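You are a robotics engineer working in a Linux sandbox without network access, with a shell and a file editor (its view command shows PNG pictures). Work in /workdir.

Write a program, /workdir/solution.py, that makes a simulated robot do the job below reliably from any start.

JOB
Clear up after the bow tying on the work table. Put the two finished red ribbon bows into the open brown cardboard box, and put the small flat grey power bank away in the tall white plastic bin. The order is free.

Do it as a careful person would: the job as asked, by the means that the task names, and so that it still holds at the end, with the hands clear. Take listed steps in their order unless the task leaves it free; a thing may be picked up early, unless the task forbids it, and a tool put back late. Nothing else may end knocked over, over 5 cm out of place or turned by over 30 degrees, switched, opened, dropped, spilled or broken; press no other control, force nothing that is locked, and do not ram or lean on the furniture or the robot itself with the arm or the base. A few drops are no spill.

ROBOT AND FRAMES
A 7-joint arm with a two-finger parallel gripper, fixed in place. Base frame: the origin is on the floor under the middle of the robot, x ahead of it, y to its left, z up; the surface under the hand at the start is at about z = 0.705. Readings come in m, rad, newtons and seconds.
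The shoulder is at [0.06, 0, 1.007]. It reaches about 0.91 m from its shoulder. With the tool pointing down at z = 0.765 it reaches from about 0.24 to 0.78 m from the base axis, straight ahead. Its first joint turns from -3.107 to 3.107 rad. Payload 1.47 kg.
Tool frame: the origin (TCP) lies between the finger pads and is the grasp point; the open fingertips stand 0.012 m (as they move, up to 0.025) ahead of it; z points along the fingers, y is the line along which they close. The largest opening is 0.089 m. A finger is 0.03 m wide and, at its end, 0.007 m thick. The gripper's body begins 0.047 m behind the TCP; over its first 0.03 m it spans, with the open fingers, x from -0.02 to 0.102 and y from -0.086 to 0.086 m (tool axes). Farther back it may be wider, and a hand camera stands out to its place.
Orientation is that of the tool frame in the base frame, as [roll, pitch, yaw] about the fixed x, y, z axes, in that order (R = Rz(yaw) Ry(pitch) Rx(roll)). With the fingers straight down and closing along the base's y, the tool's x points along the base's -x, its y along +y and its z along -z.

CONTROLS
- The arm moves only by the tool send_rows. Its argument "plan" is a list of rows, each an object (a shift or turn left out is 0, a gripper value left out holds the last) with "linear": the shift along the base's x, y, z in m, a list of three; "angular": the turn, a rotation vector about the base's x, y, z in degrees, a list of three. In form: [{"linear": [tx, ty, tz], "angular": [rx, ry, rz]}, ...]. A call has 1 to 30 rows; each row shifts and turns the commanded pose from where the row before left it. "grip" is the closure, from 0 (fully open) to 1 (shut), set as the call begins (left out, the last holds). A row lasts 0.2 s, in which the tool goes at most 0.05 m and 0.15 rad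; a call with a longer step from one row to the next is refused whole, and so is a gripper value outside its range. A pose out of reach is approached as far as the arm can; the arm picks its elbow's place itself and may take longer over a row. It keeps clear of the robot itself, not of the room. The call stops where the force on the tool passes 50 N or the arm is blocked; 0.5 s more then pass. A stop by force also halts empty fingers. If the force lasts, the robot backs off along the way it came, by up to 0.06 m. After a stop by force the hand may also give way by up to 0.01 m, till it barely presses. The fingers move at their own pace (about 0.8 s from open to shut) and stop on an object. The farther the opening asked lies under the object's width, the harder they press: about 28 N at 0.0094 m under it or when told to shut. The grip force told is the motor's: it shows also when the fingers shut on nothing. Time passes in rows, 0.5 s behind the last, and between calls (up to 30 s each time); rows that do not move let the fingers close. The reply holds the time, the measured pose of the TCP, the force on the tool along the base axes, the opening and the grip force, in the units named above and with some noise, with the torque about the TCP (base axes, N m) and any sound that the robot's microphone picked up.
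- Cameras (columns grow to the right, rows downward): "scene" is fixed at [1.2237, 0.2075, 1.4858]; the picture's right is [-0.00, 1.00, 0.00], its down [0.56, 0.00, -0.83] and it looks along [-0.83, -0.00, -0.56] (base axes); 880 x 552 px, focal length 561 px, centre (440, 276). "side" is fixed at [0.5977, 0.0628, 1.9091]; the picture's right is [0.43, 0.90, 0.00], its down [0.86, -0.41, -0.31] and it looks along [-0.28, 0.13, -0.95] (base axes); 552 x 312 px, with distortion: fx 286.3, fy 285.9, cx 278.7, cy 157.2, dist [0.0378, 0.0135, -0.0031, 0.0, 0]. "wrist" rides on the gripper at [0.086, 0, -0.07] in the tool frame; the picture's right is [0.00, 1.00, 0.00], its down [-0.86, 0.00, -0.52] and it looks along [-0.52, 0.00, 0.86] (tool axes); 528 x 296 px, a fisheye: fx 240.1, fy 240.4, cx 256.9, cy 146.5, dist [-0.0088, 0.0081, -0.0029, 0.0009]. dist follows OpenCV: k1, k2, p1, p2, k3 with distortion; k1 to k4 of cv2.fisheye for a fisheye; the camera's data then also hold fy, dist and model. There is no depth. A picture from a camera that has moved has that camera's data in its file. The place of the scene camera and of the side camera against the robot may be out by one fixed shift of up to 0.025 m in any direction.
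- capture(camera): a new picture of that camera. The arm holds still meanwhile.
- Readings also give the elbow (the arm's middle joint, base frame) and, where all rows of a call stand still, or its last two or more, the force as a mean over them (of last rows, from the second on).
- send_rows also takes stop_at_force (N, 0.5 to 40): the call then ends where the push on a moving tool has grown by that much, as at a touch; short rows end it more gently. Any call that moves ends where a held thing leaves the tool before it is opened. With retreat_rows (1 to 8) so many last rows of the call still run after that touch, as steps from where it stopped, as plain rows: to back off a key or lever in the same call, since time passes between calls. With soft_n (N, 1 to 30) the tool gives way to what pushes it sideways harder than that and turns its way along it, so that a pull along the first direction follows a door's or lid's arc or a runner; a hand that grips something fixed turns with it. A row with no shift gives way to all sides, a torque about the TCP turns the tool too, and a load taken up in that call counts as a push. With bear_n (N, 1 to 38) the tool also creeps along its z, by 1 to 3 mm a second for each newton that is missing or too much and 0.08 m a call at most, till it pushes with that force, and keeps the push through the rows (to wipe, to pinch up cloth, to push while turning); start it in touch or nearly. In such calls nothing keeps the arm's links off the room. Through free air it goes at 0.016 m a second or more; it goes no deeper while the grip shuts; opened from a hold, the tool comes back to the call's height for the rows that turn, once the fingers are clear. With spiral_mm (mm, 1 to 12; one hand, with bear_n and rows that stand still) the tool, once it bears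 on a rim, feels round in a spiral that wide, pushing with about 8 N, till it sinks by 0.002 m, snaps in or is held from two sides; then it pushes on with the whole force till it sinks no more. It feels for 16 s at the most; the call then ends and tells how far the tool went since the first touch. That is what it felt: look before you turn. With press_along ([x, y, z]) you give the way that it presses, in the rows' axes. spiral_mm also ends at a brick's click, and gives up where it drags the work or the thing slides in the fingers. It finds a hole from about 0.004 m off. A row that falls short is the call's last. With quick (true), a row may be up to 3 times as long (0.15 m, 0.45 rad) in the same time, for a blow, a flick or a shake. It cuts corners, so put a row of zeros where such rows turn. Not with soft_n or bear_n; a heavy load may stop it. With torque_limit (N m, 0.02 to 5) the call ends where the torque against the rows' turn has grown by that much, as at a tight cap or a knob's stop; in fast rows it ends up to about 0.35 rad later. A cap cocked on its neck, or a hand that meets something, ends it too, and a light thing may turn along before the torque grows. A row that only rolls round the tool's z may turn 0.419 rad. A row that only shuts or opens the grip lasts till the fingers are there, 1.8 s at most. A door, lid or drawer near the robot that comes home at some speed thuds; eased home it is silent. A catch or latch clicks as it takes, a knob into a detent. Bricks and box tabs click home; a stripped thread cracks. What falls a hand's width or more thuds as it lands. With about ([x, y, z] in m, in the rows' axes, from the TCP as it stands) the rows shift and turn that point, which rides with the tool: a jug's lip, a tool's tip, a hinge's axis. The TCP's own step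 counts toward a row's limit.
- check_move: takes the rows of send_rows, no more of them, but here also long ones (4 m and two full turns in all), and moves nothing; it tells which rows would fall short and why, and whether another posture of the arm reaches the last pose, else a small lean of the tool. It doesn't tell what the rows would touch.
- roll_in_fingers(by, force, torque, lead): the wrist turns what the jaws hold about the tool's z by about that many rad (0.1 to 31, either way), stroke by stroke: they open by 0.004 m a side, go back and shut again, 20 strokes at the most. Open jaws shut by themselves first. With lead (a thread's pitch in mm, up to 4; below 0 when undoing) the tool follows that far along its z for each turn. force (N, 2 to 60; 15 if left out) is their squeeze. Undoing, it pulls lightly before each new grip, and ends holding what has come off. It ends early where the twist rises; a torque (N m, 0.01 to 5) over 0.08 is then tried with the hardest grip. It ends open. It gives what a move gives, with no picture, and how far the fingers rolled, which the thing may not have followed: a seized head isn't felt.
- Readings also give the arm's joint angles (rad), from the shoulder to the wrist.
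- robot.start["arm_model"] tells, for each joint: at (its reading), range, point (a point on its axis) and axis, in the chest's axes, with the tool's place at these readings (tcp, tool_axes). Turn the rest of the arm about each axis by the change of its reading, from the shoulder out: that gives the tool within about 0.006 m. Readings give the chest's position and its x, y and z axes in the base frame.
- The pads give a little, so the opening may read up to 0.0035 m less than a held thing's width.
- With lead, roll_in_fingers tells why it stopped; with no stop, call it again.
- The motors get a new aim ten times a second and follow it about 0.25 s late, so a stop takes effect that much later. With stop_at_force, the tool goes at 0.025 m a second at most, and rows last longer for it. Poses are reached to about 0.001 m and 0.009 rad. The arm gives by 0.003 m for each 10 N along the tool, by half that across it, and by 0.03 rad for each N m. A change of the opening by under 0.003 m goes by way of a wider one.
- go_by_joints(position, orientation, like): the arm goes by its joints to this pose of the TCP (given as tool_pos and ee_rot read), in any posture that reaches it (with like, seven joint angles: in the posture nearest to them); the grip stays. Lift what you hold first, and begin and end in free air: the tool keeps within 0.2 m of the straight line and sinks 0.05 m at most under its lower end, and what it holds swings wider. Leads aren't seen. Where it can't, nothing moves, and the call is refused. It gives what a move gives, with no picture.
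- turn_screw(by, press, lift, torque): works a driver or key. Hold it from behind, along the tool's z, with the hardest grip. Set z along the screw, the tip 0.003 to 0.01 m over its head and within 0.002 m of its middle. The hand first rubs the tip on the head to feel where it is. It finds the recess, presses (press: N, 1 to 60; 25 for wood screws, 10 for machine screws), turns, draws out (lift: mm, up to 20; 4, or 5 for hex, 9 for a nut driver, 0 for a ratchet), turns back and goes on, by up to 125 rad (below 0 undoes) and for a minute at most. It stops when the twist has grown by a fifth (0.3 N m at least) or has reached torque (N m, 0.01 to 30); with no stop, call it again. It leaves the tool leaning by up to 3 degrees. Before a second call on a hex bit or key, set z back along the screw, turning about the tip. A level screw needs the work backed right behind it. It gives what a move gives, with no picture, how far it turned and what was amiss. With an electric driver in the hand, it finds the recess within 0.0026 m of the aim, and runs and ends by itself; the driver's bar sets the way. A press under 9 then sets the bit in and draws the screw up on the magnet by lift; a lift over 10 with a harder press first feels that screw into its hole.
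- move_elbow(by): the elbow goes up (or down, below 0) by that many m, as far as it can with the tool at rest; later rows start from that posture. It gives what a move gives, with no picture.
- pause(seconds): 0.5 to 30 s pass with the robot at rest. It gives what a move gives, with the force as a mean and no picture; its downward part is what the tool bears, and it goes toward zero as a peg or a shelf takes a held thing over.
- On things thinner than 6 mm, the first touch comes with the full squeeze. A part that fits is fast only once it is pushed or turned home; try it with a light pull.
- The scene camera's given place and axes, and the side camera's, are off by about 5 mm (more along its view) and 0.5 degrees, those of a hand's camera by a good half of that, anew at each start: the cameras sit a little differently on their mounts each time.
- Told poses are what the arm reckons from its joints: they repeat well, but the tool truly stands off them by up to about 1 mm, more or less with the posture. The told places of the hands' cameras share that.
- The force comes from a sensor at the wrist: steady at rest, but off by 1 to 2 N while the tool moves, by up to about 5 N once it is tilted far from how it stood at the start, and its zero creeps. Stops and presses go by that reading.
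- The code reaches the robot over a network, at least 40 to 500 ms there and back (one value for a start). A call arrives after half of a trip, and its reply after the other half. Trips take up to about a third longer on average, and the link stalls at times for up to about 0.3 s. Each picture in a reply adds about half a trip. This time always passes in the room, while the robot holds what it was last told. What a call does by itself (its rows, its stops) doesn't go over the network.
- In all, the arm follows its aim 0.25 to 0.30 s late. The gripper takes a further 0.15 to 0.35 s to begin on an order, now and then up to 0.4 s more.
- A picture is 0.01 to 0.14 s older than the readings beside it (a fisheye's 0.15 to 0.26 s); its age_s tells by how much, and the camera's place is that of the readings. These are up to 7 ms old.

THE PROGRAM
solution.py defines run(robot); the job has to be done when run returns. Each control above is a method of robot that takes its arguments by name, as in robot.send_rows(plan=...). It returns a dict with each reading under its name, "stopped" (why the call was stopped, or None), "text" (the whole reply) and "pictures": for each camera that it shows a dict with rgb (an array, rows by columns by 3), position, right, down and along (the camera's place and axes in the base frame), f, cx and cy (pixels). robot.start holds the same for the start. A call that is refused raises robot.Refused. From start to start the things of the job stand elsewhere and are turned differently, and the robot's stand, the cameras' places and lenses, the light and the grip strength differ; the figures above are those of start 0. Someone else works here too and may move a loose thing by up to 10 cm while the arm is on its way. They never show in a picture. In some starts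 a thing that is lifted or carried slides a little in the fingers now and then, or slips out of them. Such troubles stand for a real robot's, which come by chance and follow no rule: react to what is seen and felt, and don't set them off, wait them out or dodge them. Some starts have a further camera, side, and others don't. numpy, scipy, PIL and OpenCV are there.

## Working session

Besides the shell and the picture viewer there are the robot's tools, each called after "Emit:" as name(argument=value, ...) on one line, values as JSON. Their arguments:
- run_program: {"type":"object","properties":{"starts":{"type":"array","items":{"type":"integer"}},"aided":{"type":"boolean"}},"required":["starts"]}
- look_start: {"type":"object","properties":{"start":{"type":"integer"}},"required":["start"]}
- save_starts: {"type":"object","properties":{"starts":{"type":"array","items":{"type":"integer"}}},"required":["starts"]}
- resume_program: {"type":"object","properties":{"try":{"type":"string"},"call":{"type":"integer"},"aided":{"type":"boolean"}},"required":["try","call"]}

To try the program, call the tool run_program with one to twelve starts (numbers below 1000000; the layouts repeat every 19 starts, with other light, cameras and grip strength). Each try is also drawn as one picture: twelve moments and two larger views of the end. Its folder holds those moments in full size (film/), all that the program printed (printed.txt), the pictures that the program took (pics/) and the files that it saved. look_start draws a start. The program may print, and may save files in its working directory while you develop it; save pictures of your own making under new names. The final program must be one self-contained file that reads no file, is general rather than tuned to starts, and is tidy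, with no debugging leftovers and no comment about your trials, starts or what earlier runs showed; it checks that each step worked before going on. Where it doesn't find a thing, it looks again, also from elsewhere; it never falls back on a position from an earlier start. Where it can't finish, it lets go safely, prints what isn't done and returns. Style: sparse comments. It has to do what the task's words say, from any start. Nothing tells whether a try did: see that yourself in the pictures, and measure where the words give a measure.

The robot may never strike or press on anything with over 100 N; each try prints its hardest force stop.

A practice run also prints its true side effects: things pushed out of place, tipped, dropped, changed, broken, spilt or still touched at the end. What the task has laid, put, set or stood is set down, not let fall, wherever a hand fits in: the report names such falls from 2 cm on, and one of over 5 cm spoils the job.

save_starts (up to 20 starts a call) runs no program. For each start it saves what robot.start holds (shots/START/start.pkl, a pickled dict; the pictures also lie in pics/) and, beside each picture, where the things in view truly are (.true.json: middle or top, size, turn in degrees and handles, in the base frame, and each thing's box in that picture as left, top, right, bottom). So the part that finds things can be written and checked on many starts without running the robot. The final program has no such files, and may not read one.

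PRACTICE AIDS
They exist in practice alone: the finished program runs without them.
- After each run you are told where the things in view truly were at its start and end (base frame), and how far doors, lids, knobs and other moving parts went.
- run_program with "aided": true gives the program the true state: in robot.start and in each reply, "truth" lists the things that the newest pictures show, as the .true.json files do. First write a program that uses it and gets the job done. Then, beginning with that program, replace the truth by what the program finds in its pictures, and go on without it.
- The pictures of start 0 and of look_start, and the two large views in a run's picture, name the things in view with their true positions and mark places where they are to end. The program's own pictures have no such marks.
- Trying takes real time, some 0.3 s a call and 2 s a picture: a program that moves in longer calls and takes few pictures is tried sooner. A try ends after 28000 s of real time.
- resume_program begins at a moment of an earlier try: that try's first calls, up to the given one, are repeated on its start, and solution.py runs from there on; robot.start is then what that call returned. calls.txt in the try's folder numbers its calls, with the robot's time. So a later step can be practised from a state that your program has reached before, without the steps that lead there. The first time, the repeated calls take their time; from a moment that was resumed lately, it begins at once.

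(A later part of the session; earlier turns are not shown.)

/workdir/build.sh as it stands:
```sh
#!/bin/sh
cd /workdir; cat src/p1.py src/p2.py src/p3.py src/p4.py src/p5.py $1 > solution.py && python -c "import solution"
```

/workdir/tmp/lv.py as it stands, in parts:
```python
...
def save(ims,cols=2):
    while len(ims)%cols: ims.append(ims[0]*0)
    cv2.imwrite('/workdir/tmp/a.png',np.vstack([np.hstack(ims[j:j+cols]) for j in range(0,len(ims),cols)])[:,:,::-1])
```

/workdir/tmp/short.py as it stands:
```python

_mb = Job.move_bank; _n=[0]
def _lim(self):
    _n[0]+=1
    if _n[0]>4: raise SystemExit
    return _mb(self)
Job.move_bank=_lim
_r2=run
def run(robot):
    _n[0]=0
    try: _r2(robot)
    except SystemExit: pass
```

```bash
cd /workdir && cat src/p3.py src/p4.py
```

```text
# ---------------------------------------------------------------- moving

class Arm:
    """The robot, and the pose and opening last asked of it."""

    def __init__(self, robot):
        self.robot, self.reply = robot, robot.start
        self.opening = FULL_OPENING
        self.load = self.lost = None
        self.sync()

    def measured(self):
        axes = Rotation.from_euler("xyz", self.reply["ee_rot"]).as_matrix()
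        return np.array(self.reply["tool_pos"], float), axes

    def sync(self):
        position, self.axes = self.measured()
        joints = np.degrees(self.reply["joint angles"])
        near = joints[0] + joints[2] - joints[6]
        heading = near + wrap(np.degrees(np.arctan2(self.axes[0, 1], -self.axes[1, 1])) - near)
        self.pose = np.r_[position, heading, np.degrees(np.arcsin(self.axes[2, 0]))]

    def send(self, poses, **options):
        """One row to each pose. False if the arm did not get to the last."""
        for first in range(0, len(poses), 30):
            rows = []
            for pose in poses[first:first + 30]:
                axes = tool_axes(pose)
                turn = Rotation.from_matrix(axes @ self.axes.T).as_rotvec(degrees=True)
                rows.append({"linear": (pose - self.pose)[:3].tolist(), "angular": turn.tolist()})
                self.pose, self.axes = pose, axes
            self.reply = self.robot.send_rows(plan=rows, **options)
            position, axes = self.measured()
            astray = (np.linalg.norm(position - self.pose[:3]) > 0.012
                      or Rotation.from_matrix(axes @ self.axes.T).magnitude() > 0.07)
            short = any(key.startswith("out of reach") for key in self.reply)
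            if self.reply["stopped"] or astray or short:
                self.sync()
                return False
        return True

    def follow(self, waypoints, step=0.04, **options):
        poses = densify([self.pose, *waypoints], 0.002)
        covered = travel_lengths(poses)
        count = int(np.ceil(covered[-1] / step + 1e-6))
        eased = np.r_[0.3, 0.7, np.ones(count - 1), 0.6, 0.25, 0]
        steps = np.ones(count) if step < 0.012 else eased
        marks = np.cumsum(steps) / steps.sum() * covered[-1]
        return self.send(np.stack([np.interp(marks, covered, c) for c in poses.T], -1), **options)

    def check_load(self):
        if self.load and not self.holding():
            self.load, self.lost = None, self.load
            raise Retry("it slipped out of the fingers")

    def move(self, *waypoints, **options):
        arrived = self.follow(waypoints, **options)
        self.check_load()
        if not arrived:
            raise Retry(self.reply["stopped"] or "a pose was out of reach")

    def feel(self, waypoints, step=0.005, force=4):
        """Moves slowly. False if something was touched on the way."""
        arrived = self.follow(waypoints, step, stop_at_force=force)
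        self.check_load()
        return arrived

    def touch_down(self, pose, lead):
        """Lowers the load from above the pose. True once it is felt to rest."""
        return not (self.feel([raised(pose, lead)])
                    and self.feel([raised(pose, -0.025)], 0.0015, 2.5))

    def reset_posture(self, joints):
        """The elbow wanders round over many moves; this brings it back, with the tool in place."""
        if abs(self.reply["joint angles"][0] - joints[0]) > 0.3:
            with contextlib.suppress(self.robot.Refused):
                self.reply = self.robot.go_by_joints(
                    position=list(self.reply["tool_pos"]), orientation=list(self.reply["ee_rot"]),
                    like=joints)
                self.sync()

    def grip(self, opening):
        self.opening = opening
        self.reply = self.robot.send_rows(plan=[{}], grip=float(1 - opening / FULL_OPENING))
        self.sync()

    def nudge(self, by):
        """Goes up or down a little, and tells the upward force on the tool at rest there."""
        self.send([raised(self.pose, by)] * 5)
        return self.reply["force"][2]

    def holding(self):
        return self.load is not None and self.reply["width"] > self.opening + 0.0008


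def distance_to(thing, points):
    """Distance from points to a block, or to the walls of a hollow one."""
    shape, p = thing.shape, local(thing, points)
    level = np.clip(p[..., 2:] / shape.height + 0.5, 0, 1)
    half = shape.foot + (shape.top - shape.lip - shape.foot) * level
    q = np.abs(p[..., :2]) - half + shape.corner
    side = np.linalg.norm(np.maximum(q, 0), axis=-1) + np.minimum(q.max(-1), 0) - shape.corner
    if shape.hollow:
        side = np.maximum(-side, side - shape.lip)
    above = p[..., 2] - shape.height / 2
    outside = np.hypot(np.maximum(side, 0), np.maximum(above, 0))
    return outside + np.minimum(np.maximum(side, above), 0)


def gaps(poses, opening, load, things, ground=None):
    """How far the arm and its load are from each thing, from the clutter and from the table."""
    fingers, body = hand_balls(opening)
    tips = fingers if load is None else np.concatenate([fingers, load.balls])
    balls, arm = np.concatenate([tips, body]), posture(poses)
    points = np.concatenate([carry(balls[:, :3], poses[..., :3], tool_axes(poses)), arm.balls], -2)
    radii = np.r_[balls[:, 3], arm.radii]
    height = points[..., 2] - TABLE
    distances = [distance_to(thing, points) - radii for thing in things if thing]
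    distances.append((height - radii)[..., len(tips):])
    if ground:
        distances.append(np.maximum(ground.at(ground.room, points), height - CLUTTER) - radii)
    return np.array([d.min(-1) for d in distances])


def discomfort(poses, lifts, wanted, *situation):
    """A cost for lacking the wanted clearance, or ease, at poses and straight above them."""
    costs = []
    for lift in lifts:
        room = gaps(raised(poses, lift), *situation)
        costs.append(np.sum(8 * excess(-room, -wanted, wanted) + IMPOSSIBLE * (room < 0.004), 0)
                     + strain(raised(poses, lift)))
    return np.max(costs, 0)


def at_height(pose, z):
    """The pose raised to z, drawn in toward the base as far as the arm's reach demands."""
    azimuth, radius = polar(pose)
    options = np.tile(pose, (12, 1))
    options[:, :2] = from_polar(azimuth, radius - 0.02 * np.arange(12))
    options[:, 2] = max(z, pose[2])
    return options[np.argmax(posture(options).stretch < 0.63)]


def route(start, goal, clearance, risk):
    """The cheapest clear way: direct, or up, across and down."""
    ways = [[goal]]
    for z in np.arange(min(start[2], goal[2]) + 0.03, 1.24, 0.035):
        down = at_height(goal, z)
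        ways.append([down, goal])
        for up in (at_height(start, z), at_height(np.r_[start[:3], goal[3:]], z)):
            ways += [[up, down, goal], [up, goal]]
    least = np.minimum(clearance(np.array([start, goal])).min(1), 0.012)[:, None] - 0.003
    costs = []
    for way in ways:
        poses = densify([start, *way])
        room = clearance(poses)
        toll = 1 + excess(-room, -0.04, 0.01).sum(0) + 3 * strain(poses) + risk(poses)
        costs.append(np.sum(toll[1:] * np.diff(travel_lengths(poses))) + 1e3 * np.any(room < least))
    if min(costs) > 1e3:
        raise Retry("there is no clear way")
    return ways[np.argmin(costs)]


# ---------------------------------------------------------------- planning

# turn and along are relative to the thing's long axis and centre; height is that of the tool
Grip = namedtuple("Grip", "turn pitch along height opening")
Load = namedtuple("Load", "balls corners centre")

HELD_BOW = Load(np.array([[0, 0, 0.03, 0.06]]),
                combinations([-0.043, 0.043], [-0.008, 0.008], [0.01, 0.03]), None)
KNOT_WIDTH = 0.016
# the tool's height over the support at which the fingertips reach the knot but not the tails' roots
KNOT_GRIP = 0.0304
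KNOT_SEARCH = np.array([0, -0.0006, -0.002, 0.002, -0.0037, 0.0037])

# (pitch when the lying bank is taken, swing that stands it on end or 0 for only carrying it)
SWINGS = [(45, -90), (35, -90), (25, -90), (-35, 90), (-25, 90), (0, 0), (12, 0), (-12, 0), (25, 0)]
# for the standing bank: from the deepest grip to the one that reaches farthest
TOP_GRIPS = [Grip(turn, *grip, 0.05)
             for grip in ((12, -0.003, 0.808), (18, -0.008, 0.814), (22, -0.014, 0.820))
             for turn in (0, 180)]


def grip_pose(thing, grip):
    heading = thing.yaw + grip.turn
    place = thing.centre[:2] + grip.along * spin(heading)[:2, 0]
    return unwound(np.r_[place, grip.height, heading, grip.pitch])


def held_bank(bank, pose):
    """The bank in the frame of the tool that grips it at this pose."""
    axes = tool_axes(pose)
    centre, rotation = (bank.centre - pose[:3]) @ axes, axes.T @ spin(bank.yaw)
    half = np.r_[bank.shape.top, bank.shape.height / 2] - 0.01
    balls = carry(combinations(*(np.linspace(-h, h, int(h / 0.011) + 1) for h in half)),
                  centre, rotation)
    return Load(np.c_[balls, np.full(len(balls), 0.012)],
                carry(bank.shape.corners, centre, rotation), centre)


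def poses_placing(point, places, headings, pitches):
    """Tool poses that bring a point of the tool frame to the places."""
    poses = np.c_[places, headings, pitches]
    poses[:, :3] -= (tool_axes(poses) @ point[..., None])[..., 0]
    return unwound(poses)


def plan_close_looks(place, things):
    """Two poses side by side, from which the camera looks down on a place."""
    heading, height = combinations(np.arange(-180, 180, 20), [0.93, 0.99, 1.05]).T
    pairs = unwound([np.c_[(place + spin(heading) @ [-0.06, aside, 0])[:, :2], height, heading,
                           0 * heading + LOOK_DOWN] for aside in (-0.05, 0.05)])
    costs = discomfort(pairs, (0,), 0.04, FULL_OPENING, None, things).sum(0)
    return pairs[:, np.argmin(costs + 10 * height + np.abs(wrap(heading - polar(place)[0])) / 90)]


def plan_bow_grip(bow, height, things):
    grips = [Grip(turn, 0, 0, height, 0.04) for turn in (0, 180)]
    poses = np.array([grip_pose(bow, grip) for grip in grips])
    costs = discomfort(poses, (0, 0.07), 0.02, 0.04, None, things)
    costs += np.abs(poses[:, 3] - polar(poses)[0]) / 180
    if costs.min() > IMPOSSIBLE:
        raise Retry("a bow lies where the hand can't get at it")
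    return grips[costs.argmin()]


def plan_bow_release(box, end, tails, heading):
    """Poses for laying a bow in one end of the box: over it, at its rim, and at its floor.

    The last stretch leads away from the hanging tails, so that they come to lie flat.
    """
    place = box.centre + 0.052 * end * spin(box.yaw)[:, 0]
    poses = unwound(np.array([[*place[:2], FLOOR, box.yaw + turn, 0] for turn in (0, 180)]))
    pose = poses[np.argmin(strain(raised(poses, 0.05)) + np.abs(poses[:, 3] - heading) / 180)]
    aside = np.r_[tails * spin(pose[3])[:, 1], 0, 0]
    return [raised(pose + by * aside, lift)
            for by, lift in ((0.018, 0.2), (0.018, 0.1), (-0.008, 0.043))]


def lying_grip(shape, turn, pitch, swing):
    """A grip across the lying bank, toward the end that the swing brings to the top."""
    width, tilt = 2 * shape.top[1], np.radians(abs(pitch))
    tips = TABLE + max(0.001, shape.height - 0.04)
    height = tips + fingertip(width) * np.cos(tilt) + 0.015 * np.sin(tilt)
    return Grip(turn, pitch, 0.025 * np.sign(swing), height, width + 0.024)


def ease_of_taking(spots, yaws, grips, things, ground=None):
    """The cost of the best of these grips, for the bank at each spot and yaw."""
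    costs = []
    for grip in grips:
        places = spots + grip.along * spin(yaws + grip.turn)[:, :, 0]
        poses = unwound(np.c_[places[:, :2], 0 * yaws + grip.height, yaws + grip.turn,
                              0 * yaws + grip.pitch])
        costs.append(discomfort(poses, (0, 0.09), 0.05, grip.opening, None, things, ground))
    return np.min(costs, 0)


def free_spots(bank, ground):
    spots = plane(np.r_[bank.centre[:2], 0], 0.39, 0.39, 0.03).reshape(-1, 3)
    free = np.minimum(ground.at(ground.room, spots), ground.at(ground.inland, spots) - 0.04)
    far = np.linalg.norm(spots[:, :2] - bank.centre[:2], axis=1)
    costs = 4 * excess(-free, -0.07, 0.03) + 5 * far
    chosen = [k for k in np.argsort(costs)[:90] if free[k] > 0.03]
    if not chosen:
        raise Retry("there is no free spot on the table")
    return spots[chosen], costs[chosen]


def lying_grips(bank, things, ground):
    """Each grip on the lying bank, with its swing, its pose and its cost."""
    for (pitch, swing), turn in itertools.product(SWINGS, (0, 180)):
        grip = lying_grip(bank.shape, turn, pitch, swing)
        pose = grip_pose(bank, grip)
        strict, by_feel = (
            discomfort(pose, (0, 0.04, 0.08), 0.03, grip.opening, None, things, clutter)
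            for clutter in (ground, None))
        yield grip, swing, pose, min(strict, by_feel + CRAMPED)


def plan_drag(bank, things, ground):
    """Poses for sliding the lying bank to where it can be taken; None if there is no clear way."""
    direction, length = combinations(np.arange(0, 360, 15), [0.05, 0.08, 0.11]).T
    pulls = length[:, None] * spin(direction)[:, :, 0]
    outline = plane(bank.centre, *bank.shape.top, 0.007, bank.yaw).reshape(-1, 3)
    swept = outline + pulls[:, None, None] * np.linspace(0.2, 1, 6)[:, None, None]
    room = np.min([ground.at(ground.room, swept), ground.at(ground.inland, swept),
                   *(distance_to(thing, swept) for thing in things if thing)], 0).min(-1)
    grips = [lying_grip(bank.shape, turn, *swing) for swing in SWINGS for turn in (0, 180)]
    later = (ease_of_taking(bank.centre + pulls, 0 * length + bank.yaw, grips, things, ground)
             + IMPOSSIBLE * (room.min(1) < 0.004) - 100 * room.mean(1) + 20 * length)
    heading, pitch = combinations(np.arange(-180, 180, 15), [0, -15, 15, -30, 30, 45]).T
    # a tilted finger touches with the lower edge of its end
    tips = np.c_[-0.014 * np.sign(pitch), 0 * pitch, 0 * pitch + fingertip(0)]
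    top = np.tile(bank.centre + UP * bank.shape.height / 2, (len(pitch), 1))
    ends = np.array([poses_placing(tips, top + pull, heading, pitch)
                     for pull in (0, pulls[later.argmin()])])
    costs = discomfort(ends, (0, 0.07), 0.03, 0, None, things).max(0) + (pitch / 15) ** 2
    return ends[:, costs.argmin()] if later.min() < CRAMPED and costs.min() < IMPOSSIBLE else None


def plan_stand_up(bank, things, ground, tried):
    """A grip on the lying bank, the pose for setting it down, and how it will then be.

    It is stood on end if there is room for that, or else laid where there will be.
    """
    spots, spot_costs = free_spots(bank, ground)
    index, headings = combinations(range(len(spots)), np.arange(-180, 180, 15)).T
    spots, spot_costs = spots[index.astype(int)], spot_costs[index.astype(int)]
    standing_yaws = headings + (90 if bank.shape is FLAT else 0)
    stood = ease_of_taking(spots, standing_yaws, TOP_GRIPS[:2], things)
    laid = 6 + ease_of_taking(spots, headings, [lying_grip(bank.shape, turn, *SWINGS[1])
                                                for turn in (0, 180)], things)
    least, plan = IMPOSSIBLE, None
    for grip, swing, pose, cost in lying_grips(bank, things, ground):
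        shape, yaws, later = ((ON_END, standing_yaws, stood) if swing
                              else (bank.shape, headings, laid))
        costs = (cost + spot_costs + later + ((grip.pitch + swing / 2) / 20) ** 2
                 + 2 * tried.count(grip) ** 2)
        if costs.min() >= least:
            continue
        load, places = held_bank(bank, pose), spots + UP * (TABLE + shape.height / 2)
        poses = poses_placing(load.centre, places, headings, 0 * headings + grip.pitch + swing)
        costs += np.abs(poses[:, 3] - pose[3]) / 180
        costs += discomfort(poses, (0, 0.08), 0.04, grip.opening, load, things, ground)
        k = costs.argmin()
        if costs[k] < least:
            least, plan = costs[k], (grip, poses[k], Thing(shape, places[k], yaws[k], 1.0))
    if plan is None:
        raise Retry("there is no room to take the power bank")
    return plan


def plan_landing(bin_, floor, load, pitch):
    """The pose at which the bank stands in the bin, its cost, and how far short it ends."""
    options = combinations(np.arange(-0.09, 0.091, 0.005), np.arange(-0.008, 0.009, 0.004),
                           [0, 180], [-5, 0, 5, 10], [0, 0.015, 0.04])
    _, _, turn, lean, short = options.T
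    feet = bin_.centre + options[:, :2] @ spin(bin_.yaw)[:, :2].T
    feet[:, 2] = FLOOR + short + BANK_WIDTH / 2 * np.abs(np.sin(np.radians(lean)))
    foot = load.centre - BANK_LENGTH / 2 * tool_axes(np.array([0, 0, 0, 0, pitch]))[2]
    poses = poses_placing(foot, feet, bin_.yaw + turn, pitch + lean)
    costs = (floor.toll_at(options[:, :2]) + (lean / 7) ** 2 + 800 * short
             + discomfort(poses, (0, 0.05), 0.018, 0.03, load, [bin_]))
    k = costs.argmin()
    return poses[k], costs[k], short[k]


def plan_top_grip(bank, things, bin_, floor, tried):
    """The grip on the standing bank with which it is best set down in the bin."""
    options = []
    for grip in TOP_GRIPS:
        pose = grip_pose(bank, grip)
        landing, cost, _ = plan_landing(bin_, floor, held_bank(bank, pose), grip.pitch)
        cost += discomfort(pose, (0, 0.1), 0.04, grip.opening, None, things)
        cost += 0.5 * tried.count(grip) ** 2
        options.append((cost + 150 * (grip.height - 0.808) + abs(pose[3] - landing[3]) / 180, grip))
    cost, grip = min(options)
    if cost > IMPOSSIBLE:
        raise Retry("the power bank can't be taken and set down in the bin")
    return grip


def plan_descent(bin_, landing, load):
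    """The clearest way from above the bin's rim to just above the landing, level by level."""
    ahead = spin(landing[3])[:, 0]
    shifts, leans = np.arange(-18, 9) * 0.01, np.arange(-4, 9) * 5.0
    lifts = np.arange(0.05, BIN.height + 0.07, 0.02)
    lift, along, lean = combinations(lifts, shifts, leans).T
    poses = landing + np.c_[along[:, None] * ahead[:2], lift, 0 * lean, lean]
    poses = poses.reshape(len(lifts), len(shifts), len(leans), 5)
    costs = discomfort(poses, (0,), 0.03, 0.03, load, [bin_])
    costs[0] += 1e4 * (np.abs(shifts)[:, None] + np.abs(leans) > 0)
    # the way begins where the camera sees the rim well
    costs[-1] += (((poses[-1, ..., :3] - bin_.centre) @ ahead + 0.045) / 0.03) ** 2
    costs[-1] += ((poses[-1, ..., 4] - LOOK_DOWN) / 10) ** 2
    effort = 0.1 * np.abs(combinations([-1, 0, 1], [-1, 0, 1])).sum(1).reshape(3, 3)
    for k in range(1, len(lifts)):
        costs[k] += ndimage.grey_erosion(costs[k - 1], structure=-effort, mode="constant", cval=1e9)
    i, j = np.unravel_index(costs[-1].argmin(), costs[-1].shape)
    way = [poses[-1, i, j]]
    for k in range(len(lifts) - 2, -1, -1):
        window = np.pad(costs[k], 1, constant_values=1e9)[i:i + 3, j:j + 3] + effort
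        i, j = np.array([i, j]) + np.unravel_index(window.argmin(), (3, 3)) - 1
        way.append(poses[k, i, j])
    if discomfort(np.array(way), (0,), 0.01, 0.03, load, [bin_]).max() > IMPOSSIBLE:
        raise Retry("the hand doesn't fit into the bin")
    return way
```

```bash
cd /workdir && cat src/p5.py
```

```text
# ---------------------------------------------------------------- the job

class Job:
    def __init__(self, robot):
        self.robot, self.arm = robot, Arm(robot)
        self.tint = self.mount = None
        self.ground = self.box = self.bin = self.bank = None
        self.bows, self.boxed, self.free_end = [], 0.0, 1
        self.bank_last_at = self.taken_from = self.floor = None
        self.bank_in_bin, self.tried, self.not_the_bank = False, [], []

    def go(self, goal):
        arm, ground, things = self.arm, self.ground, [self.box, self.bin, self.bank]

        def clearance(poses):
            return gaps(poses, arm.opening, arm.load, things, ground)

        def risk(poses):
            """A load is carried over the table, not past its edge."""
            return excess(-ground.at(ground.inland, poses), -0.12, 0.03) if arm.load else 0

        arm.move(*route(arm.pose, goal, clearance, risk))

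    def look(self):
        camera = dict(self.robot.capture(camera="wrist")["pictures"]["wrist"])
        position, axes = self.arm.measured()
        if self.tint is None:
            self.tint = table_tint(camera["rgb"])
            start = self.robot.start
            self.mount = mount_error([
                (View(camera, self.tint, []), position, axes),
                (View(start["pictures"]["wrist"], self.tint, []), *Arm(self.robot).measured())])
        camera["position"] = np.asarray(camera["position"]) - axes @ self.mount
        hidden = hand_outlines(self.arm.reply["width"])
        if self.arm.load:
            hidden.append(self.arm.load.corners)
        return View(camera, self.tint, [carry(points, position, axes) for points in hidden])

    def survey(self):
        """Looks over the table, from more and more places as long as something is missing."""
        self.arm.grip(FULL_OPENING)
        views = []
        for azimuth, radius, height in VIEWPOINTS:
            self.go(np.r_[from_polar(azimuth, radius), height, azimuth, LOOK_DOWN])
            if not views:
                self.arm.reset_posture(FIRST_VIEW_JOINTS)
            views.append(self.look())
            if len(views) >= 2 and self.identify(views):
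                return

    def identify(self, views):
        """True if everything that the job still needs is clearly seen."""
        ground = self.ground = Ground(views)

        def find(shape):
            found = search(views, shape, WORK_AREA, 0.95, ground.on_table)
            return best_of(thing for thing in found if thing.score > shape.least_score)

        self.bin = find(BIN)
        if self.bin:
            views = [view.without(self.bin) for view in views]
        self.box = find(BOX)
        self.bows = ground.bows(self.box)
        self.boxed = red_in_box(views, self.box).sum() if self.box else 0.0
        self.bank = None if self.bank_in_bin else self.likeliest_bank(views)
        bank_seen = self.bank and self.bank.score > SEEN_FROM_AFAR[self.bank.shape]
        bows_seen = len(self.bows) + self.boxed > BOW_COUNT - 0.8
        return self.bin and self.box and bows_seen and (bank_seen or self.bank_in_bin)

    def likeliest_bank(self, views):
        last, on_table = self.bank_last_at, self.ground.on_table
        found = search(views, FLAT, WORK_AREA, 0.95, on_table)
        if last is not None:
            found += search(views, ON_EDGE, last, 0.3, on_table)
            found += search(views, ON_END, last, 0.15, on_table)

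        def promise(bank):
            far = 0 if last is None else np.linalg.norm(bank.centre - last)
            refuted = any(np.linalg.norm(bank.centre - place) < 0.06 for place in self.not_the_bank)
            return bank.score - SEEN_FROM_AFAR[bank.shape] - 0.3 * far - 0.25 * refuted

        return max(found, key=promise, default=None)

    def sight(self, thing, view=None):
        """Where a thing is now: it may have been moved since it was last seen."""
        view = view or self.look()
        if thing.shape is None:
            found = bows_near([view], thing.centre, 0.02, 0.001)
            found = found or bows_near([view], thing.centre, 0.13, 0.002)
            if not found:
                raise Retry("a bow is not where it was")
            return found[0]
        seen = polish([view], thing)
        if seen.score < thing.shape.least_score + 0.12:
            found = best_of(search([view], thing.shape, thing.centre, 0.14, self.ground.on_table))
            if found and found.score > seen.score + 0.05:
                seen = polish([view], found)
        if seen.score < thing.shape.least_score - 0.1 * (shift(thing, seen) < 0.015):
            raise Retry("a thing is not as it was")
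        return seen._replace(yaw=thing.yaw + wrap(seen.yaw - thing.yaw, 180))

    def surround(self, thing, plan):
        """Brings the open fingers round a thing, following it if it moves meanwhile."""
        arm, grip, touches = self.arm, None, 0
        for _ in range(5):
            if grip is None:
                grip = plan(thing)
                self.tried.append(grip)
            self.go(raised(grip_pose(thing, grip), 0.07))
            arm.grip(grip.opening)
            before, thing = thing, self.sight(thing)
            if shift(before, thing) < 0.02:
                pose = grip_pose(thing, grip)
                arm.move(raised(pose, 0.06))
                arrived = arm.feel([pose])
                touches, gap = touches + (not arrived), arm.pose[2] - pose[2]
                if not arrived and touches > 1 and thing.shape is FLAT and gap < 0.03:
                    # it lies on something that the fingertips meet before the table
                    thing = thing._replace(centre=thing.centre + UP * gap)
                    pose, arrived = raised(pose, gap + 0.002), True
                    arm.move(pose, step=0.005)
                # so close a view tells that the thing is there, but less well than the last where
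                if arrived and shift(thing, self.sight(thing)) < 0.025:
                    self.taken_from = (pose, grip.opening)
                    return thing, grip
                arm.move(raised(arm.pose, 0.07), step=0.015)
            else:
                grip = None
        raise Retry("the fingers did not get round it")

    def lift(self, by):
        self.arm.move(raised(self.arm.pose, by), step=0.02)

    def release(self, opening, lift):
        self.arm.load = None
        self.arm.grip(opening)
        self.arm.move(raised(self.arm.pose, lift), step=0.015)

    def pinch_knot(self, height):
        """Grips the knot, unless the fingertips bear on the ribbon. True if it is held."""
        arm = self.arm
        limit = arm.nudge(0) + 1.0
        for _ in range(4):
            error = height - arm.reply["tool_pos"][2]
            if abs(error) > 0.0005 and arm.nudge(error) > limit:
                return False
        arm.grip(KNOT_WIDTH + 0.003)
        if arm.reply["force"][2] > limit:
            return False
        arm.grip(KNOT_WIDTH - 0.0055)
        return arm.reply["width"] > KNOT_WIDTH - 0.0046

    def take_bow(self, bow):
        around = plane(np.r_[bow.centre[:2], TABLE], 0.04, 0.04, 0.01)
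        support = TABLE if self.ground.at(self.ground.bare, around).mean() > 0.2 else FLOOR
        for height in support + KNOT_GRIP + KNOT_SEARCH:
            bow, _ = self.surround(
                bow, lambda seen: plan_bow_grip(seen, height + 0.003, [self.box, self.bin]))
            if self.pinch_knot(height):
                self.arm.load = HELD_BOW
                self.lift(0.09)
                return bow
            self.release(0.04, 0.07)
        raise Retry("the grip missed the knot")

    def move_bow(self, bow):
        arm, bow = self.arm, self.take_bow(bow)
        tails = np.sign(spin(bow.yaw)[:, 1] @ spin(arm.pose[3])[:, 1])
        for tolerance in np.linspace(0.06, 0.14, 5):
            self.go(plan_bow_release(self.box, self.free_end, tails, arm.pose[3])[0])
            before, self.box = self.box, self.sight(self.box)
            if shift(before, self.box) > 0.025:
                continue
            over, rim, floor = plan_bow_release(self.box, self.free_end, tails, arm.pose[3])
            arm.move(over, rim, step=0.015)
            if table_in_box(self.look(), self.box) < tolerance:
                arrived = arm.feel([floor])
                if arrived and table_in_box(self.look(), self.box) < tolerance:
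                    self.release(0.03, 0.12)
                    self.free_end = -self.free_end
                    return
            arm.move(raised(arm.pose, over[2] - arm.pose[2]), step=0.02)
        raise Retry("the bow could not be laid in the box")

    def move_bows(self):
        self.free_end = (-1, 1)[red_in_box(self.ground.views, self.box).argmin()]
        for bow in self.bows:
            self.move_bow(bow)

    def look_into_bin(self):
        self.arm.grip(FULL_OPENING)
        for _ in range(3):
            azimuth = polar(self.bin.centre)[0]
            heading = azimuth + wrap(self.bin.yaw - azimuth, 180)
            place = self.bin.centre - 0.045 * spin(heading)[:, 0]
            self.go(at_height(np.r_[place[:2], 1.14, heading, LOOK_DOWN], 1.14))
            view = self.look()
            before, self.bin = self.bin, self.sight(self.bin, view)
            if shift(before, self.bin) < 0.03:
                return BinFloor(view, self.bin)
        raise Retry("the bin is not where it was")

    def confirm_bank(self):
        """Unless it is plain, makes sure from close by that it is the bank, and which way up."""
        guess, views = self.bank, []
        if guess is None or guess.shape is FLAT and guess.score > 0.8:
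            return guess is not None
        for pose in plan_close_looks(guess.centre, [self.box, self.bin]):
            self.go(pose)
            views.append(self.look().without(self.bin))
        found = [thing for shape in (FLAT, ON_EDGE, ON_END)
                 for thing in search(views, shape, guess.centre, 0.09, self.ground.on_table)]
        self.bank = best_of(thing for thing in found if thing.score > 0.57)
        if self.bank is None:
            self.not_the_bank.append(guess.centre)
        return self.bank is not None

    def grip_bank(self, plan):
        def plan_for(seen):
            self.bank, self.bank_last_at = seen, seen.centre
            self.ground.leave_out(seen)
            return plan(seen)

        bank, grip = self.surround(self.bank, plan_for)
        width = BANK_WIDTH if bank.shape is FLAT else BANK_THICKNESS
        load = held_bank(bank, self.arm.pose)
        self.arm.grip(width - 0.0105)
        if abs(self.arm.reply["width"] - width) > 0.005:
            self.arm.grip(grip.opening)
            raise Retry("the grip missed the power bank")
        self.arm.load, self.bank = load, None
        return bank, grip

    def drag_bank(self):
        """Slides the lying bank into the open after a cramped grip has failed. True if it did."""
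        arm, bank, things = self.arm, self.bank, [self.box, self.bin]
        if self.bank_last_at is None or np.linalg.norm(bank.centre - self.bank_last_at) > 0.03:
            return False
        self.ground.leave_out(bank)
        cramped = min(cost for *_, cost in lying_grips(bank, things, self.ground)) >= CRAMPED
        ends = plan_drag(bank, things, self.ground) if cramped else None
        if ends is None:
            return False
        self.go(raised(ends[0], 0.07))
        arm.grip(0)
        if shift(bank, self.sight(bank)) < 0.02 and arm.touch_down(ends[0], 0.02):
            arm.follow([arm.pose + ends[1] - ends[0]], 0.005, bear_n=8, press_along=[0, 0, -1])
            arm.sync()
        return True

    def stand_bank_up(self):
        plans = []

        def plan(bank):
            plans.append(plan_stand_up(bank, [self.box, self.bin], self.ground, self.tried))
            return plans[-1][0]

        self.grip_bank(plan)
        self.lift(0.08)
        grip, pose, bank = plans[-1]
        pose[:3] = bank.centre - tool_axes(pose) @ self.arm.load.centre
        self.go(raised(pose, 0.05))
        if not self.arm.touch_down(pose, 0.02):
            raise Retry("the power bank did not come to rest on the table")
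        self.bank, self.bank_last_at = bank, bank.centre
        self.release(grip.opening, 0.08)

    def take_bank_from_above(self):
        arm = self.arm
        bank, grip = self.grip_bank(lambda seen: plan_top_grip(
            seen, [self.box, self.bin], self.bin, self.floor, self.tried))
        before, height = self.look(), arm.reply["tool_pos"][2]
        self.lift(0.08)
        lift = arm.reply["tool_pos"][2] - height
        slide = sag(before, self.look(), bank, lift)
        if TABLE + BANK_LENGTH - slide - (height - fingertip(BANK_THICKNESS)) < 0.012:
            raise Retry("the power bank slid to the fingertips")
        arm.load = held_bank(bank._replace(centre=bank.centre + UP * (lift - slide)), arm.pose)
        return grip

    def bin_has_moved(self):
        """Looks past the held bank: the rim tells the bin's sides, its contents the ends."""
        view, before, nearby = self.look(), self.bin, [-0.003, 0, 0.003]
        if self.floor.find(view, before, nearby, nearby):
            return False
        seen = self.sight(before, view)
        self.bin = self.floor.find(view, seen, np.arange(-0.11, 0.11, 0.003), [0]) or seen
        return shift(before, self.bin) > 0.01

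    def lower_into_bin(self, pitch):
        """True once the held bank has been let go at the bottom, False if the bin has moved."""
        arm = self.arm
        landing, cost, short = plan_landing(self.bin, self.floor, arm.load, pitch)
        if cost > IMPOSSIBLE:
            raise Retry("the bottom of the bin is out of reach")
        way = plan_descent(self.bin, landing, arm.load)
        self.go(way[0])
        if self.bin_has_moved():
            return False
        try:
            arm.move(*way[1:5], step=0.005, stop_at_force=6)
            if self.bin_has_moved():
                return False
            arm.move(*way[5:], step=0.005, stop_at_force=6)
            if short:
                arm.feel([landing])
            elif not arm.touch_down(landing, 0.02):
                raise Retry("the power bank did not come to rest in the bin")
            arm.load = None
            arm.grip(0.032)
            return True
        finally:
            arm.follow([pose for pose in way[::-1] if pose[2] > arm.pose[2]], step=0.012)

    def move_bank(self):
        if self.bank.shape is not ON_END and self.drag_bank():
            return
        self.floor = self.look_into_bin()
        for _ in range(2):
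            if self.bank.shape is not ON_END:
                self.stand_bank_up()
        if self.bank.shape is not ON_END:
            raise Retry("the power bank has not been stood up")
        grip = self.take_bank_from_above()
        if not any(self.lower_into_bin(grip.pitch) for _ in range(4)):
            raise Retry("the bin kept moving")
        self.check_bin()

    def check_bin(self):
        if self.floor:
            self.bank_in_bin = self.look_into_bin().change(self.floor) > 0.0007

    def recover(self):
        """Puts back whatever is still held, and lifts the hand clear."""
        arm = self.arm
        if arm.lost and arm.lost is not HELD_BOW:
            self.bank_last_at = np.r_[arm.pose[:2], TABLE]
        arm.lost = None
        if arm.holding():
            pose, opening = self.taken_from
            self.go(raised(pose, 0.07))
            if arm.load is HELD_BOW:
                arm.feel([raised(pose, 0.012)])
            else:
                arm.touch_down(pose, 0.02)
            arm.grip(opening)
        arm.load = None
        if arm.pose[2] < 0.9:
            arm.follow([raised(arm.pose, 0.08)], step=0.015)

    def let_go(self):
        """The last resort: lowers what is held where it is, until it rests."""
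        arm = self.arm
        if arm.holding():
            arm.follow([raised(arm.pose, TABLE + 0.04 - arm.pose[2])], 0.005, stop_at_force=3)
            arm.grip(self.taken_from[1])
            arm.follow([raised(arm.pose, 0.12)], step=0.015)

    def left_to_do(self):
        left = []
        if self.bows or self.boxed < BOW_COUNT - 0.8:
            left.append("the bows are not both in the box")
        if not self.bank_in_bin:
            left.append("the power bank is not in the bin")
        return left


def run(robot):
    job = Job(robot)
    bow_tries, bank_tries, bank_searches = 6, 12, 4
    for _ in range(26):
        try:
            job.recover()
            job.survey()
            if job.bows and job.box and bow_tries:
                bow_tries -= 1
                job.move_bows()
            elif job.bank_in_bin or not (job.bin and bank_tries and bank_searches):
                break
            elif job.confirm_bank():
                bank_tries -= 1
                job.move_bank()
            else:
                bank_searches -= 1
                job.check_bin()
        except (Retry, robot.Refused) as trouble:
            print("Looking again:", trouble)
    job.let_go()
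    left = job.left_to_do()
    print("Not done: " + "; ".join(left) if left else "Done.")
```

```bash
cd /workdir && ls runs | tail -30 && cat tmp/lg.sh tmp/cl.sh && sed -n 70,100p runs/036_start206/calls.txt | cut -c1-160 && cat tmp/debug.py tmp/short.py > tmp/dbg2.py && ./build.sh tmp/dbg2.py
```

```text
030_start41
030_start42
030_start44
030_start46
030_start49
030_start50
030_start52
031_start109
031_start38
031_start39
031_start40
031_start42
031_start49
032_start40
033_start40
034_start105
035_start105
036_start200
036_start201
036_start202
036_start203
036_start204
036_start205
036_start206
036_start207
036_start208
036_start209
036_start210
036_start211
037_start206
#!/bin/sh
# compact log: lg.sh run from to
sed -n "${2:-1},${3:-999}p" /workdir/runs/$1/log.txt | sed -e 's/ bow([^)]*)//g' -e 's/stopped in row \([0-9]*\): the force.*/TOUCH r\1/' -e 's/, /,/g' | awk '/PIC/{gsub(/ box\([^)]*\)/,"")}1' | cut -c1-${4:-150}
#!/bin/sh
sed -e 's/ bow([^)]*)//g' -e 's/ box([^)]*)//' -e 's/ bin([^)]*)//' -e 's/, /,/g' -e 's/stopped in row \([0-9]*\): the force.*/TOUCH r\1/' -e 's/stopped in row \([0-9]*\): the held.*/LEFT r\1/' -e 's/ q \[[^]]*\]//' -e 's/ el[01]\.[0-9]*//' | cut -c1-${1:-150}
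70 144.6 s capture
71 146.4 s send_rows
72 149.6 s send_rows
73 149.7 s capture
74 151.4 s send_rows
75 151.5 s capture
76 153.9 s send_rows
77 154.0 s capture
78 158.0 s send_rows
79 159.8 s send_rows
80 163.3 s send_rows
81 163.4 s capture
82 167.0 s send_rows
83 167.1 s capture
84 176.5 s send_rows
85 176.6 s capture
86 178.8 s send_rows
87 178.8 s capture
88 180.3 s send_rows
89 184.4 s send_rows
90 184.5 s capture
91 185.8 s send_rows
92 190.0 s send_rows
93 190.1 s capture
94 193.8 s send_rows
95 193.8 s capture
96 203.7 s send_rows
97 203.8 s capture
98 206.0 s send_rows
99 206.1 s capture
100 213.8 s send_rows
```

Emit:
resume_program(try="036_start206", call=80, aided=true)

```text
start 206: the program ran to its end; ended at 408 s after 111 calls; force stops 0; side effects: none; picture: runs/038_start206/film.png
truly, at the start (base frame, m): ribbon bow middle [0.636, 0.137, 0.713], turned 96.0 degrees; small packing box middle [0.405, -0.147, 0.745], turned 175.0 degrees; ribbon bow middle [0.649, 0.23, 0.713], turned -94.0 degrees; grey power bank middle [0.35, 0.27, 0.715], turned 90.0 degrees; white plastic bin middle [0.342, 0.574, 0.84], turned 69.0 degrees
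truly, at the end (base frame, m): ribbon bow middle [0.392, -0.195, 0.713], turned 88.0 degrees; small packing box middle [0.405, -0.147, 0.745], turned 175.0 degrees; ribbon bow middle [0.418, -0.096, 0.714], turned -94.0 degrees; grey power bank middle [0.352, 0.621, 0.765], turned 148.0 degrees; white plastic bin middle [0.336, 0.576, 0.84], turned 68.0 degrees
truly, parts that move: kitchen scale tare button slides from 0 (shut) to 2 (open) mm: -0 at the start, -0 to -0 on the way, -0 at the end; tally counter count key slides from 0 (shut) to 5 (open) mm: -0 at the start, -0 to -0 on the way, -0 at the end; tally counter clear key slides from 0 (shut) to 5 (open) mm: -0 at the start, -0 to -0 on the way, -0 at the end
Looking again: there is no room to take the power bank
Looking again: it slipped out of the fingers
Done.
```

```bash
cd /workdir && cat runs/038_start206/log.txt | tmp/cl.sh 170 | grep -v '^ [0-9]* t[0-9]* n' | head -80
```

```text
recover done
 3 PIC 0 bank(0.436 0.489 0.733 y-114.0 t90)
 5 PIC 1 bank(0.436 0.489 0.733 y-114.0 t90)
identify BIN(0.341 0.574 69 s0.71) BOX(0.401 -0.143 84 s0.78) FLAT(0.425 0.513 69 s0.51) [] boxed 1.368 mount [-0.001,0.0,-0.004]
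 7 PIC 2 bank(0.436 0.489 0.733 y-114.0 t90)
identify BIN(0.341 0.574 69 s0.71) BOX(0.408 -0.143 85 s0.76) FLAT(0.425 0.513 69 s0.51) [] boxed 1.766 mount [-0.001,0.0,-0.004]
 9 PIC 3 bank(0.436 0.489 0.733 y-114.0 t90)
identify BIN(0.341 0.573 70 s0.72) BOX(0.409 -0.143 85 s0.76) FLAT(0.420 0.496 66 s0.74) [] boxed 1.753 mount [-0.001,0.0,-0.004]
 11 PIC 4 bank(0.436 0.489 0.733 y-114.0 t90)
 13 PIC 5 bank(0.436 0.489 0.733 y-114.0 t90)
confirm_bank EDGE(0.436 0.487 66 s0.87)
 16 PIC 6 bank(0.436 0.489 0.733 y-114.0 t90)
sight BIN(0.341 0.575 69 s0.66) shift 0.003421
RETRY in plan_stand_up there is no room to take the power bank
RETRY in surround there is no room to take the power bank
RETRY in stand_bank_up there is no room to take the power bank
RETRY in move_bank there is no room to take the power bank
recover done
 19 PIC 7 bank(0.436 0.489 0.733 y-114.0 t90)
 21 PIC 8 bank(0.436 0.489 0.733 y-114.0 t90)
identify BIN(0.341 0.574 69 s0.71) BOX(0.401 -0.144 85 s0.78) EDGE(0.435 0.484 66 s0.76) [] boxed 1.313 mount [-0.001,0.0,-0.004]
 23 PIC 9 bank(0.436 0.489 0.733 y-114.0 t90)
 25 PIC 10 bank(0.436 0.489 0.733 y-114.0 t90)
confirm_bank EDGE(0.435 0.488 65 s0.85)
plan_drag [[0.435,0.488,0.789,-60.0,-30.0],[0.435,0.378,0.789,-60.0,-30.0]]
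 29 PIC 11 bank(0.436 0.489 0.733 y-114.0 t90)
sight EDGE(0.435 0.488 67 s0.72) shift 0.002124
move_bank done
recover done
 36 t258 JOINTS [0.438,0.033,1.2] [5,-40,0,125,0,64,0] 
 37 PIC 12 bank(0.438 0.381 0.733 y-114.0 t90)
 39 PIC 13 bank(0.438 0.381 0.733 y-114.0 t90)
identify BIN(0.336 0.576 68 s0.71) BOX(0.402 -0.144 85 s0.79) EDGE(0.438 0.377 65 s0.81) [] boxed 1.318 mount [-0.001,0.0,-0.004]
 41 PIC 14 bank(0.438 0.381 0.733 y-114.0 t90)
 43 PIC 15 bank(0.438 0.381 0.733 y-114.0 t90)
confirm_bank EDGE(0.437 0.380 65 s0.85)
 46 PIC 16 bank(0.438 0.381 0.733 y-114.0 t90)
sight BIN(0.336 0.578 68 s0.68) shift 0.002361
plan_stand_up Grip(0 35 -0.025 0.75 0.044) [0.389,0.302,0.786,45.0,-55.0] END(0.377 0.290 45 s1.00)
 49 PIC 17 bank(0.438 0.381 0.733 y-114.0 t90)
sight EDGE(0.437 0.381 66 s0.90) shift 0.001073
 52 PIC 18 bank(0.438 0.381 0.733 y-114.0 t90)
sight EDGE(0.436 0.380 66 s0.90) shift 0.001068
surround done
RETRY in stand_bank_up it slipped out of the fingers
RETRY in move_bank it slipped out of the fingers
recover done
 58 PIC 19 bank(0.425 0.364 0.733 y-118.0 t90)
 60 PIC 20 bank(0.425 0.364 0.733 y-118.0 t90)
identify BIN(0.336 0.576 68 s0.71) BOX(0.402 -0.143 84 s0.79) EDGE(0.425 0.361 62 s0.82) [] boxed 1.346 mount [-0.001,0.0,-0.004]
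 62 PIC 21 bank(0.425 0.364 0.733 y-118.0 t90)
 64 PIC 22 bank(0.425 0.364 0.733 y-118.0 t90)
confirm_bank EDGE(0.425 0.363 63 s0.85)
 67 PIC 23 bank(0.425 0.364 0.733 y-118.0 t90)
sight BIN(0.336 0.576 68 s0.67) shift 0.001975
plan_stand_up Grip(0 45 -0.025 0.749 0.044) [0.433,0.287,0.786,60.0,-45.0] END(0.425 0.273 60 s1.00)
 70 PIC 24 bank(0.425 0.364 0.733 y-118.0 t90)
sight EDGE(0.425 0.364 63 s0.90) shift 0.0009789
 73 PIC 25 bank(0.425 0.364 0.733 y-118.0 t90)
sight EDGE(0.423 0.362 63 s0.90) shift 0.003182
surround done
stand_bank_up done
plan_top_grip Grip(0 12 -0.003 0.808 0.05)
 82 PIC 26 bank(0.425 0.274 0.761 y59.0 t90)
sight END(0.425 0.273 60 s0.79) shift 0.00042
 85 PIC 27 bank(0.425 0.274 0.761 y59.0 t90)
sight END(0.424 0.273 60 s0.77) shift 0.000258
surround done
 87 PIC 28 bank(0.425 0.274 0.761 y147.0 t90)
 89 PIC 29 bank(0.425 0.274 0.841 y136.0 t90)
sag 0.001
 91 PIC 30 bank(0.327 0.555 1.098 y-112.0 t90)
find BIN(0.336 0.576 68 s0.98)
 93 PIC 31 bank(0.322 0.544 1.016 y-112.0 t90)
find BIN(0.335 0.573 68 s0.96)
lower_into_bin done
 103 PIC 32 bank(0.352 0.621 0.765 y148.0 t90)
sight BIN(0.335 0.576 68 s0.67) shift 0.0005412
change 0.00132
move_bank done
```

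View /workdir/runs/038_start206/film.png

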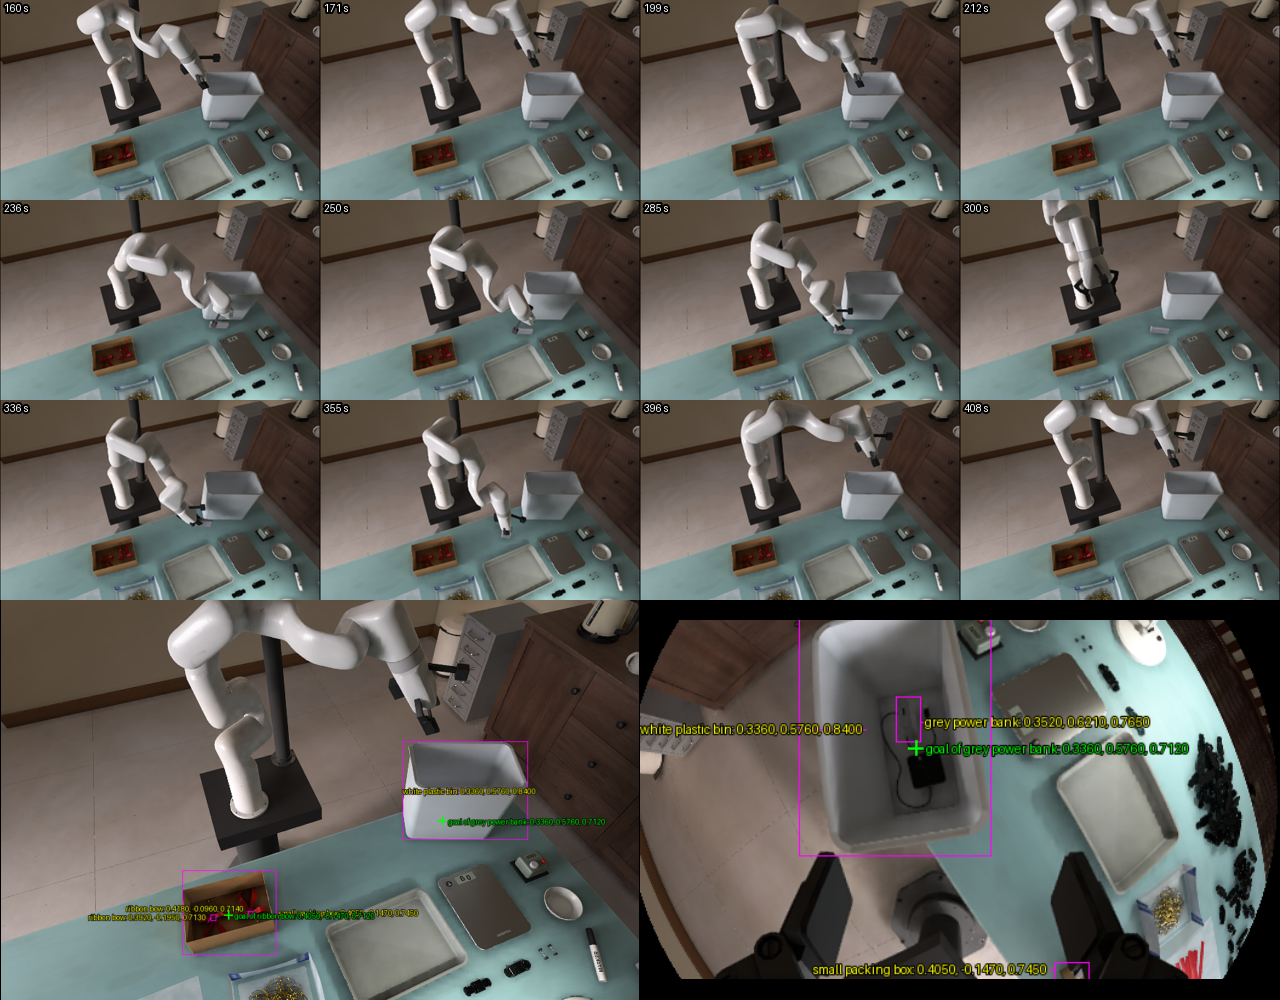

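```bash
cd /workdir && grep -n '' runs/038_start206/log.txt | sed -n '/plan_drag/,/JOINTS/p' | sed -e 's/ bow([^)]*)//g' -e 's/ box([^)]*)//' | cut -c1-220; cat runs/038_start206/log.txt | tmp/cl.sh 170 | sed -n '/ 50 t/,/ 58 PIC/p'
```

```text
39:plan_drag [[0.435, 0.488, 0.789, -60.0, -30.0], [0.435, 0.378, 0.789, -60.0, -30.0]]
40: 26 t231 n30 [0.438, 0.474, 1.029] h-26 p-19 F [0.0, 0.4, -0.1] w0.0890 g0 el1.22 q [38,34,9,61,13,91,72]  
41: 27 t234 n12 [0.434, 0.488, 0.859] h-60 p-30 F [1.2, 0.7, -0.2] w0.0890 g0 el1.23 q [37,30,9,99,33,48,82]  
42: 28 t236 n1 [0.434, 0.488, 0.859] h-60 p-30 F [0.3, 0.9, -0.1] w0.0000 g21 el1.23 q [37,30,9,99,33,48,82]  
43: 29 PIC 11 bank(0.436 0.489 0.733 y-114.0 t90) bin(0.336 0.576 0.840 y68.0 t0)
44:sight EDGE(0.435 0.488 67 s0.72) shift 0.002124
45: 30 t239 n11 [0.436, 0.487, 0.809] h-60 p-30 F [0.5, 0.6, 0.0] w0.0000 g21 el1.22 q [36,36,10,99,35,43,78]  
46: 31 t243 n30 [0.435, 0.487, 0.79] h-60 p-30 F [0.5, 0.8, 0.6] w0.0000 g22 el1.21 q [36,38,10,99,35,41,77] stopped in row 14: the force on the tool changed by as much as was asked; the commanded pose now lies on the ro
47: 32 t248 n23 [0.437, 0.379, 0.79] h-60 p-30 F [0.4, 3.0, 7.1] w0.0000 g22 el1.24 q [27,27,11,116,40,41,64]  
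48:move_bank done
49: 33 t250 n10 [0.435, 0.377, 0.865] h-60 p-30 F [0.3, 0.8, -0.2] w0.0000 g21 el1.27 q [27,19,9,115,36,50,71]  
50:recover done
51: 34 t252 n1 [0.435, 0.377, 0.865] h-60 p-30 F [0.4, 0.8, -0.2] w0.0890 g0 el1.27 q [27,19,9,115,36,50,71]  
52: 35 t257 n18 [0.438, 0.033, 1.2] h5 p31 F [-0.4, -0.2, -0.2] w0.0890 g0 el1.26 q [23,-41,-11,125,-13,65,10]  
53: 36 t258 JOINTS [0.438, 0.033, 1.2] [5, -40, 0, 125, 0, 64, 0] 
 50 t285 n5 [0.427,0.358,0.81] h66 p35 F [0.2,0.5,0.2] w0.0442 g0  
 51 t288 n13 [0.427,0.358,0.75] h66 p35 F [0.4,0.2,0.2] w0.0442 g0  
 52 PIC 18 bank(0.438 0.381 0.733 y-114.0 t90)
sight EDGE(0.436 0.380 66 s0.90) shift 0.001068
surround done
 53 t290 n1 [0.427,0.358,0.75] h66 p35 F [0.8,0.3,0.6] w0.0198 g26  
 54 t292 n9 [0.426,0.358,0.83] h66 p35 F [0.3,0.6,0.3] w0.0099 g0 LEFT r9
RETRY in stand_bank_up it slipped out of the fingers
RETRY in move_bank it slipped out of the fingers
 55 t295 n10 [0.427,0.358,0.91] h66 p35 F [0.3,0.4,-0.2] w0.0099 g0  
recover done
 56 t297 n1 [0.427,0.358,0.91] h66 p35 F [0.4,0.5,-0.5] w0.0890 g0  
 57 t300 n16 [0.438,0.033,1.2] h5 p31 F [-0.3,-0.5,0.0] w0.0890 g0  
 58 PIC 19 bank(0.425 0.364 0.733 y-118.0 t90)
```

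```bash
cd /workdir && for s in 200 203 205 211; do ls runs/036_start$s; ls runs/036_start$s/film | tail -3; ls runs/036_start$s/pics | tail -4; done
```

```text
calls.txt
film
film.png
pics
printed.txt
solution.py
09_208s.png
10_247s.png
11_290s.png
147_wrist.json
147_wrist.png
149_wrist.json
149_wrist.png
calls.txt
film
film.png
pics
printed.txt
solution.py
09_149s.png
10_184s.png
11_198s.png
118_wrist.json
118_wrist.png
120_wrist.json
120_wrist.png
calls.txt
film
film.png
pics
printed.txt
solution.py
09_169s.png
10_191s.png
11_226s.png
122_wrist.json
122_wrist.png
124_wrist.json
124_wrist.png
calls.txt
film
film.png
pics
printed.txt
solution.py
09_150s.png
10_186s.png
11_202s.png
118_wrist.json
118_wrist.png
120_wrist.json
120_wrist.png
```

```bash
cd /workdir && grep -n 'PIC' runs/038_start206/log.txt | sed -e 's/ bow([^)]*)//g' -e 's/ box([^)]*)//' | head -13 | cut -c1-160
python - <<'E'
from PIL import Image
import glob
ims=[]
for s in (200,203,205,211):
    fs=sorted(glob.glob(f'runs/036_start{s}/pics/*_wrist.png'))
    ims.append(Image.open(fs[-2]).convert('RGB').resize((792,444)))
W=Image.new('RGB',(1584,888))
for i,im in enumerate(ims): W.paste(im,((i%2)*792,(i//2)*444))
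W.save('tmp/a.png')
E
```

```text
4: 3 PIC 0 bank(0.436 0.489 0.733 y-114.0 t90) bin(0.342 0.574 0.840 y69.0 t0)
6: 5 PIC 1 bank(0.436 0.489 0.733 y-114.0 t90) bin(0.342 0.574 0.840 y69.0 t0)
9: 7 PIC 2 bank(0.436 0.489 0.733 y-114.0 t90) bin(0.342 0.574 0.840 y69.0 t0)
12: 9 PIC 3 bank(0.436 0.489 0.733 y-114.0 t90) bin(0.342 0.574 0.840 y69.0 t0)
15: 11 PIC 4 bank(0.436 0.489 0.733 y-114.0 t90) bin(0.342 0.574 0.840 y69.0 t0)
17: 13 PIC 5 bank(0.436 0.489 0.733 y-114.0 t90) bin(0.342 0.574 0.840 y69.0 t0)
21: 16 PIC 6 bank(0.436 0.489 0.733 y-114.0 t90) bin(0.342 0.574 0.840 y69.0 t0)
30: 19 PIC 7 bank(0.436 0.489 0.733 y-114.0 t90) bin(0.342 0.574 0.840 y69.0 t0)
32: 21 PIC 8 bank(0.436 0.489 0.733 y-114.0 t90) bin(0.342 0.574 0.840 y69.0 t0)
35: 23 PIC 9 bank(0.436 0.489 0.733 y-114.0 t90) bin(0.342 0.574 0.840 y69.0 t0)
37: 25 PIC 10 bank(0.436 0.489 0.733 y-114.0 t90) bin(0.342 0.574 0.840 y69.0 t0)
43: 29 PIC 11 bank(0.436 0.489 0.733 y-114.0 t90) bin(0.336 0.576 0.840 y68.0 t0)
54: 37 PIC 12 bank(0.438 0.381 0.733 y-114.0 t90) bin(0.336 0.576 0.840 y68.0 t0)
```

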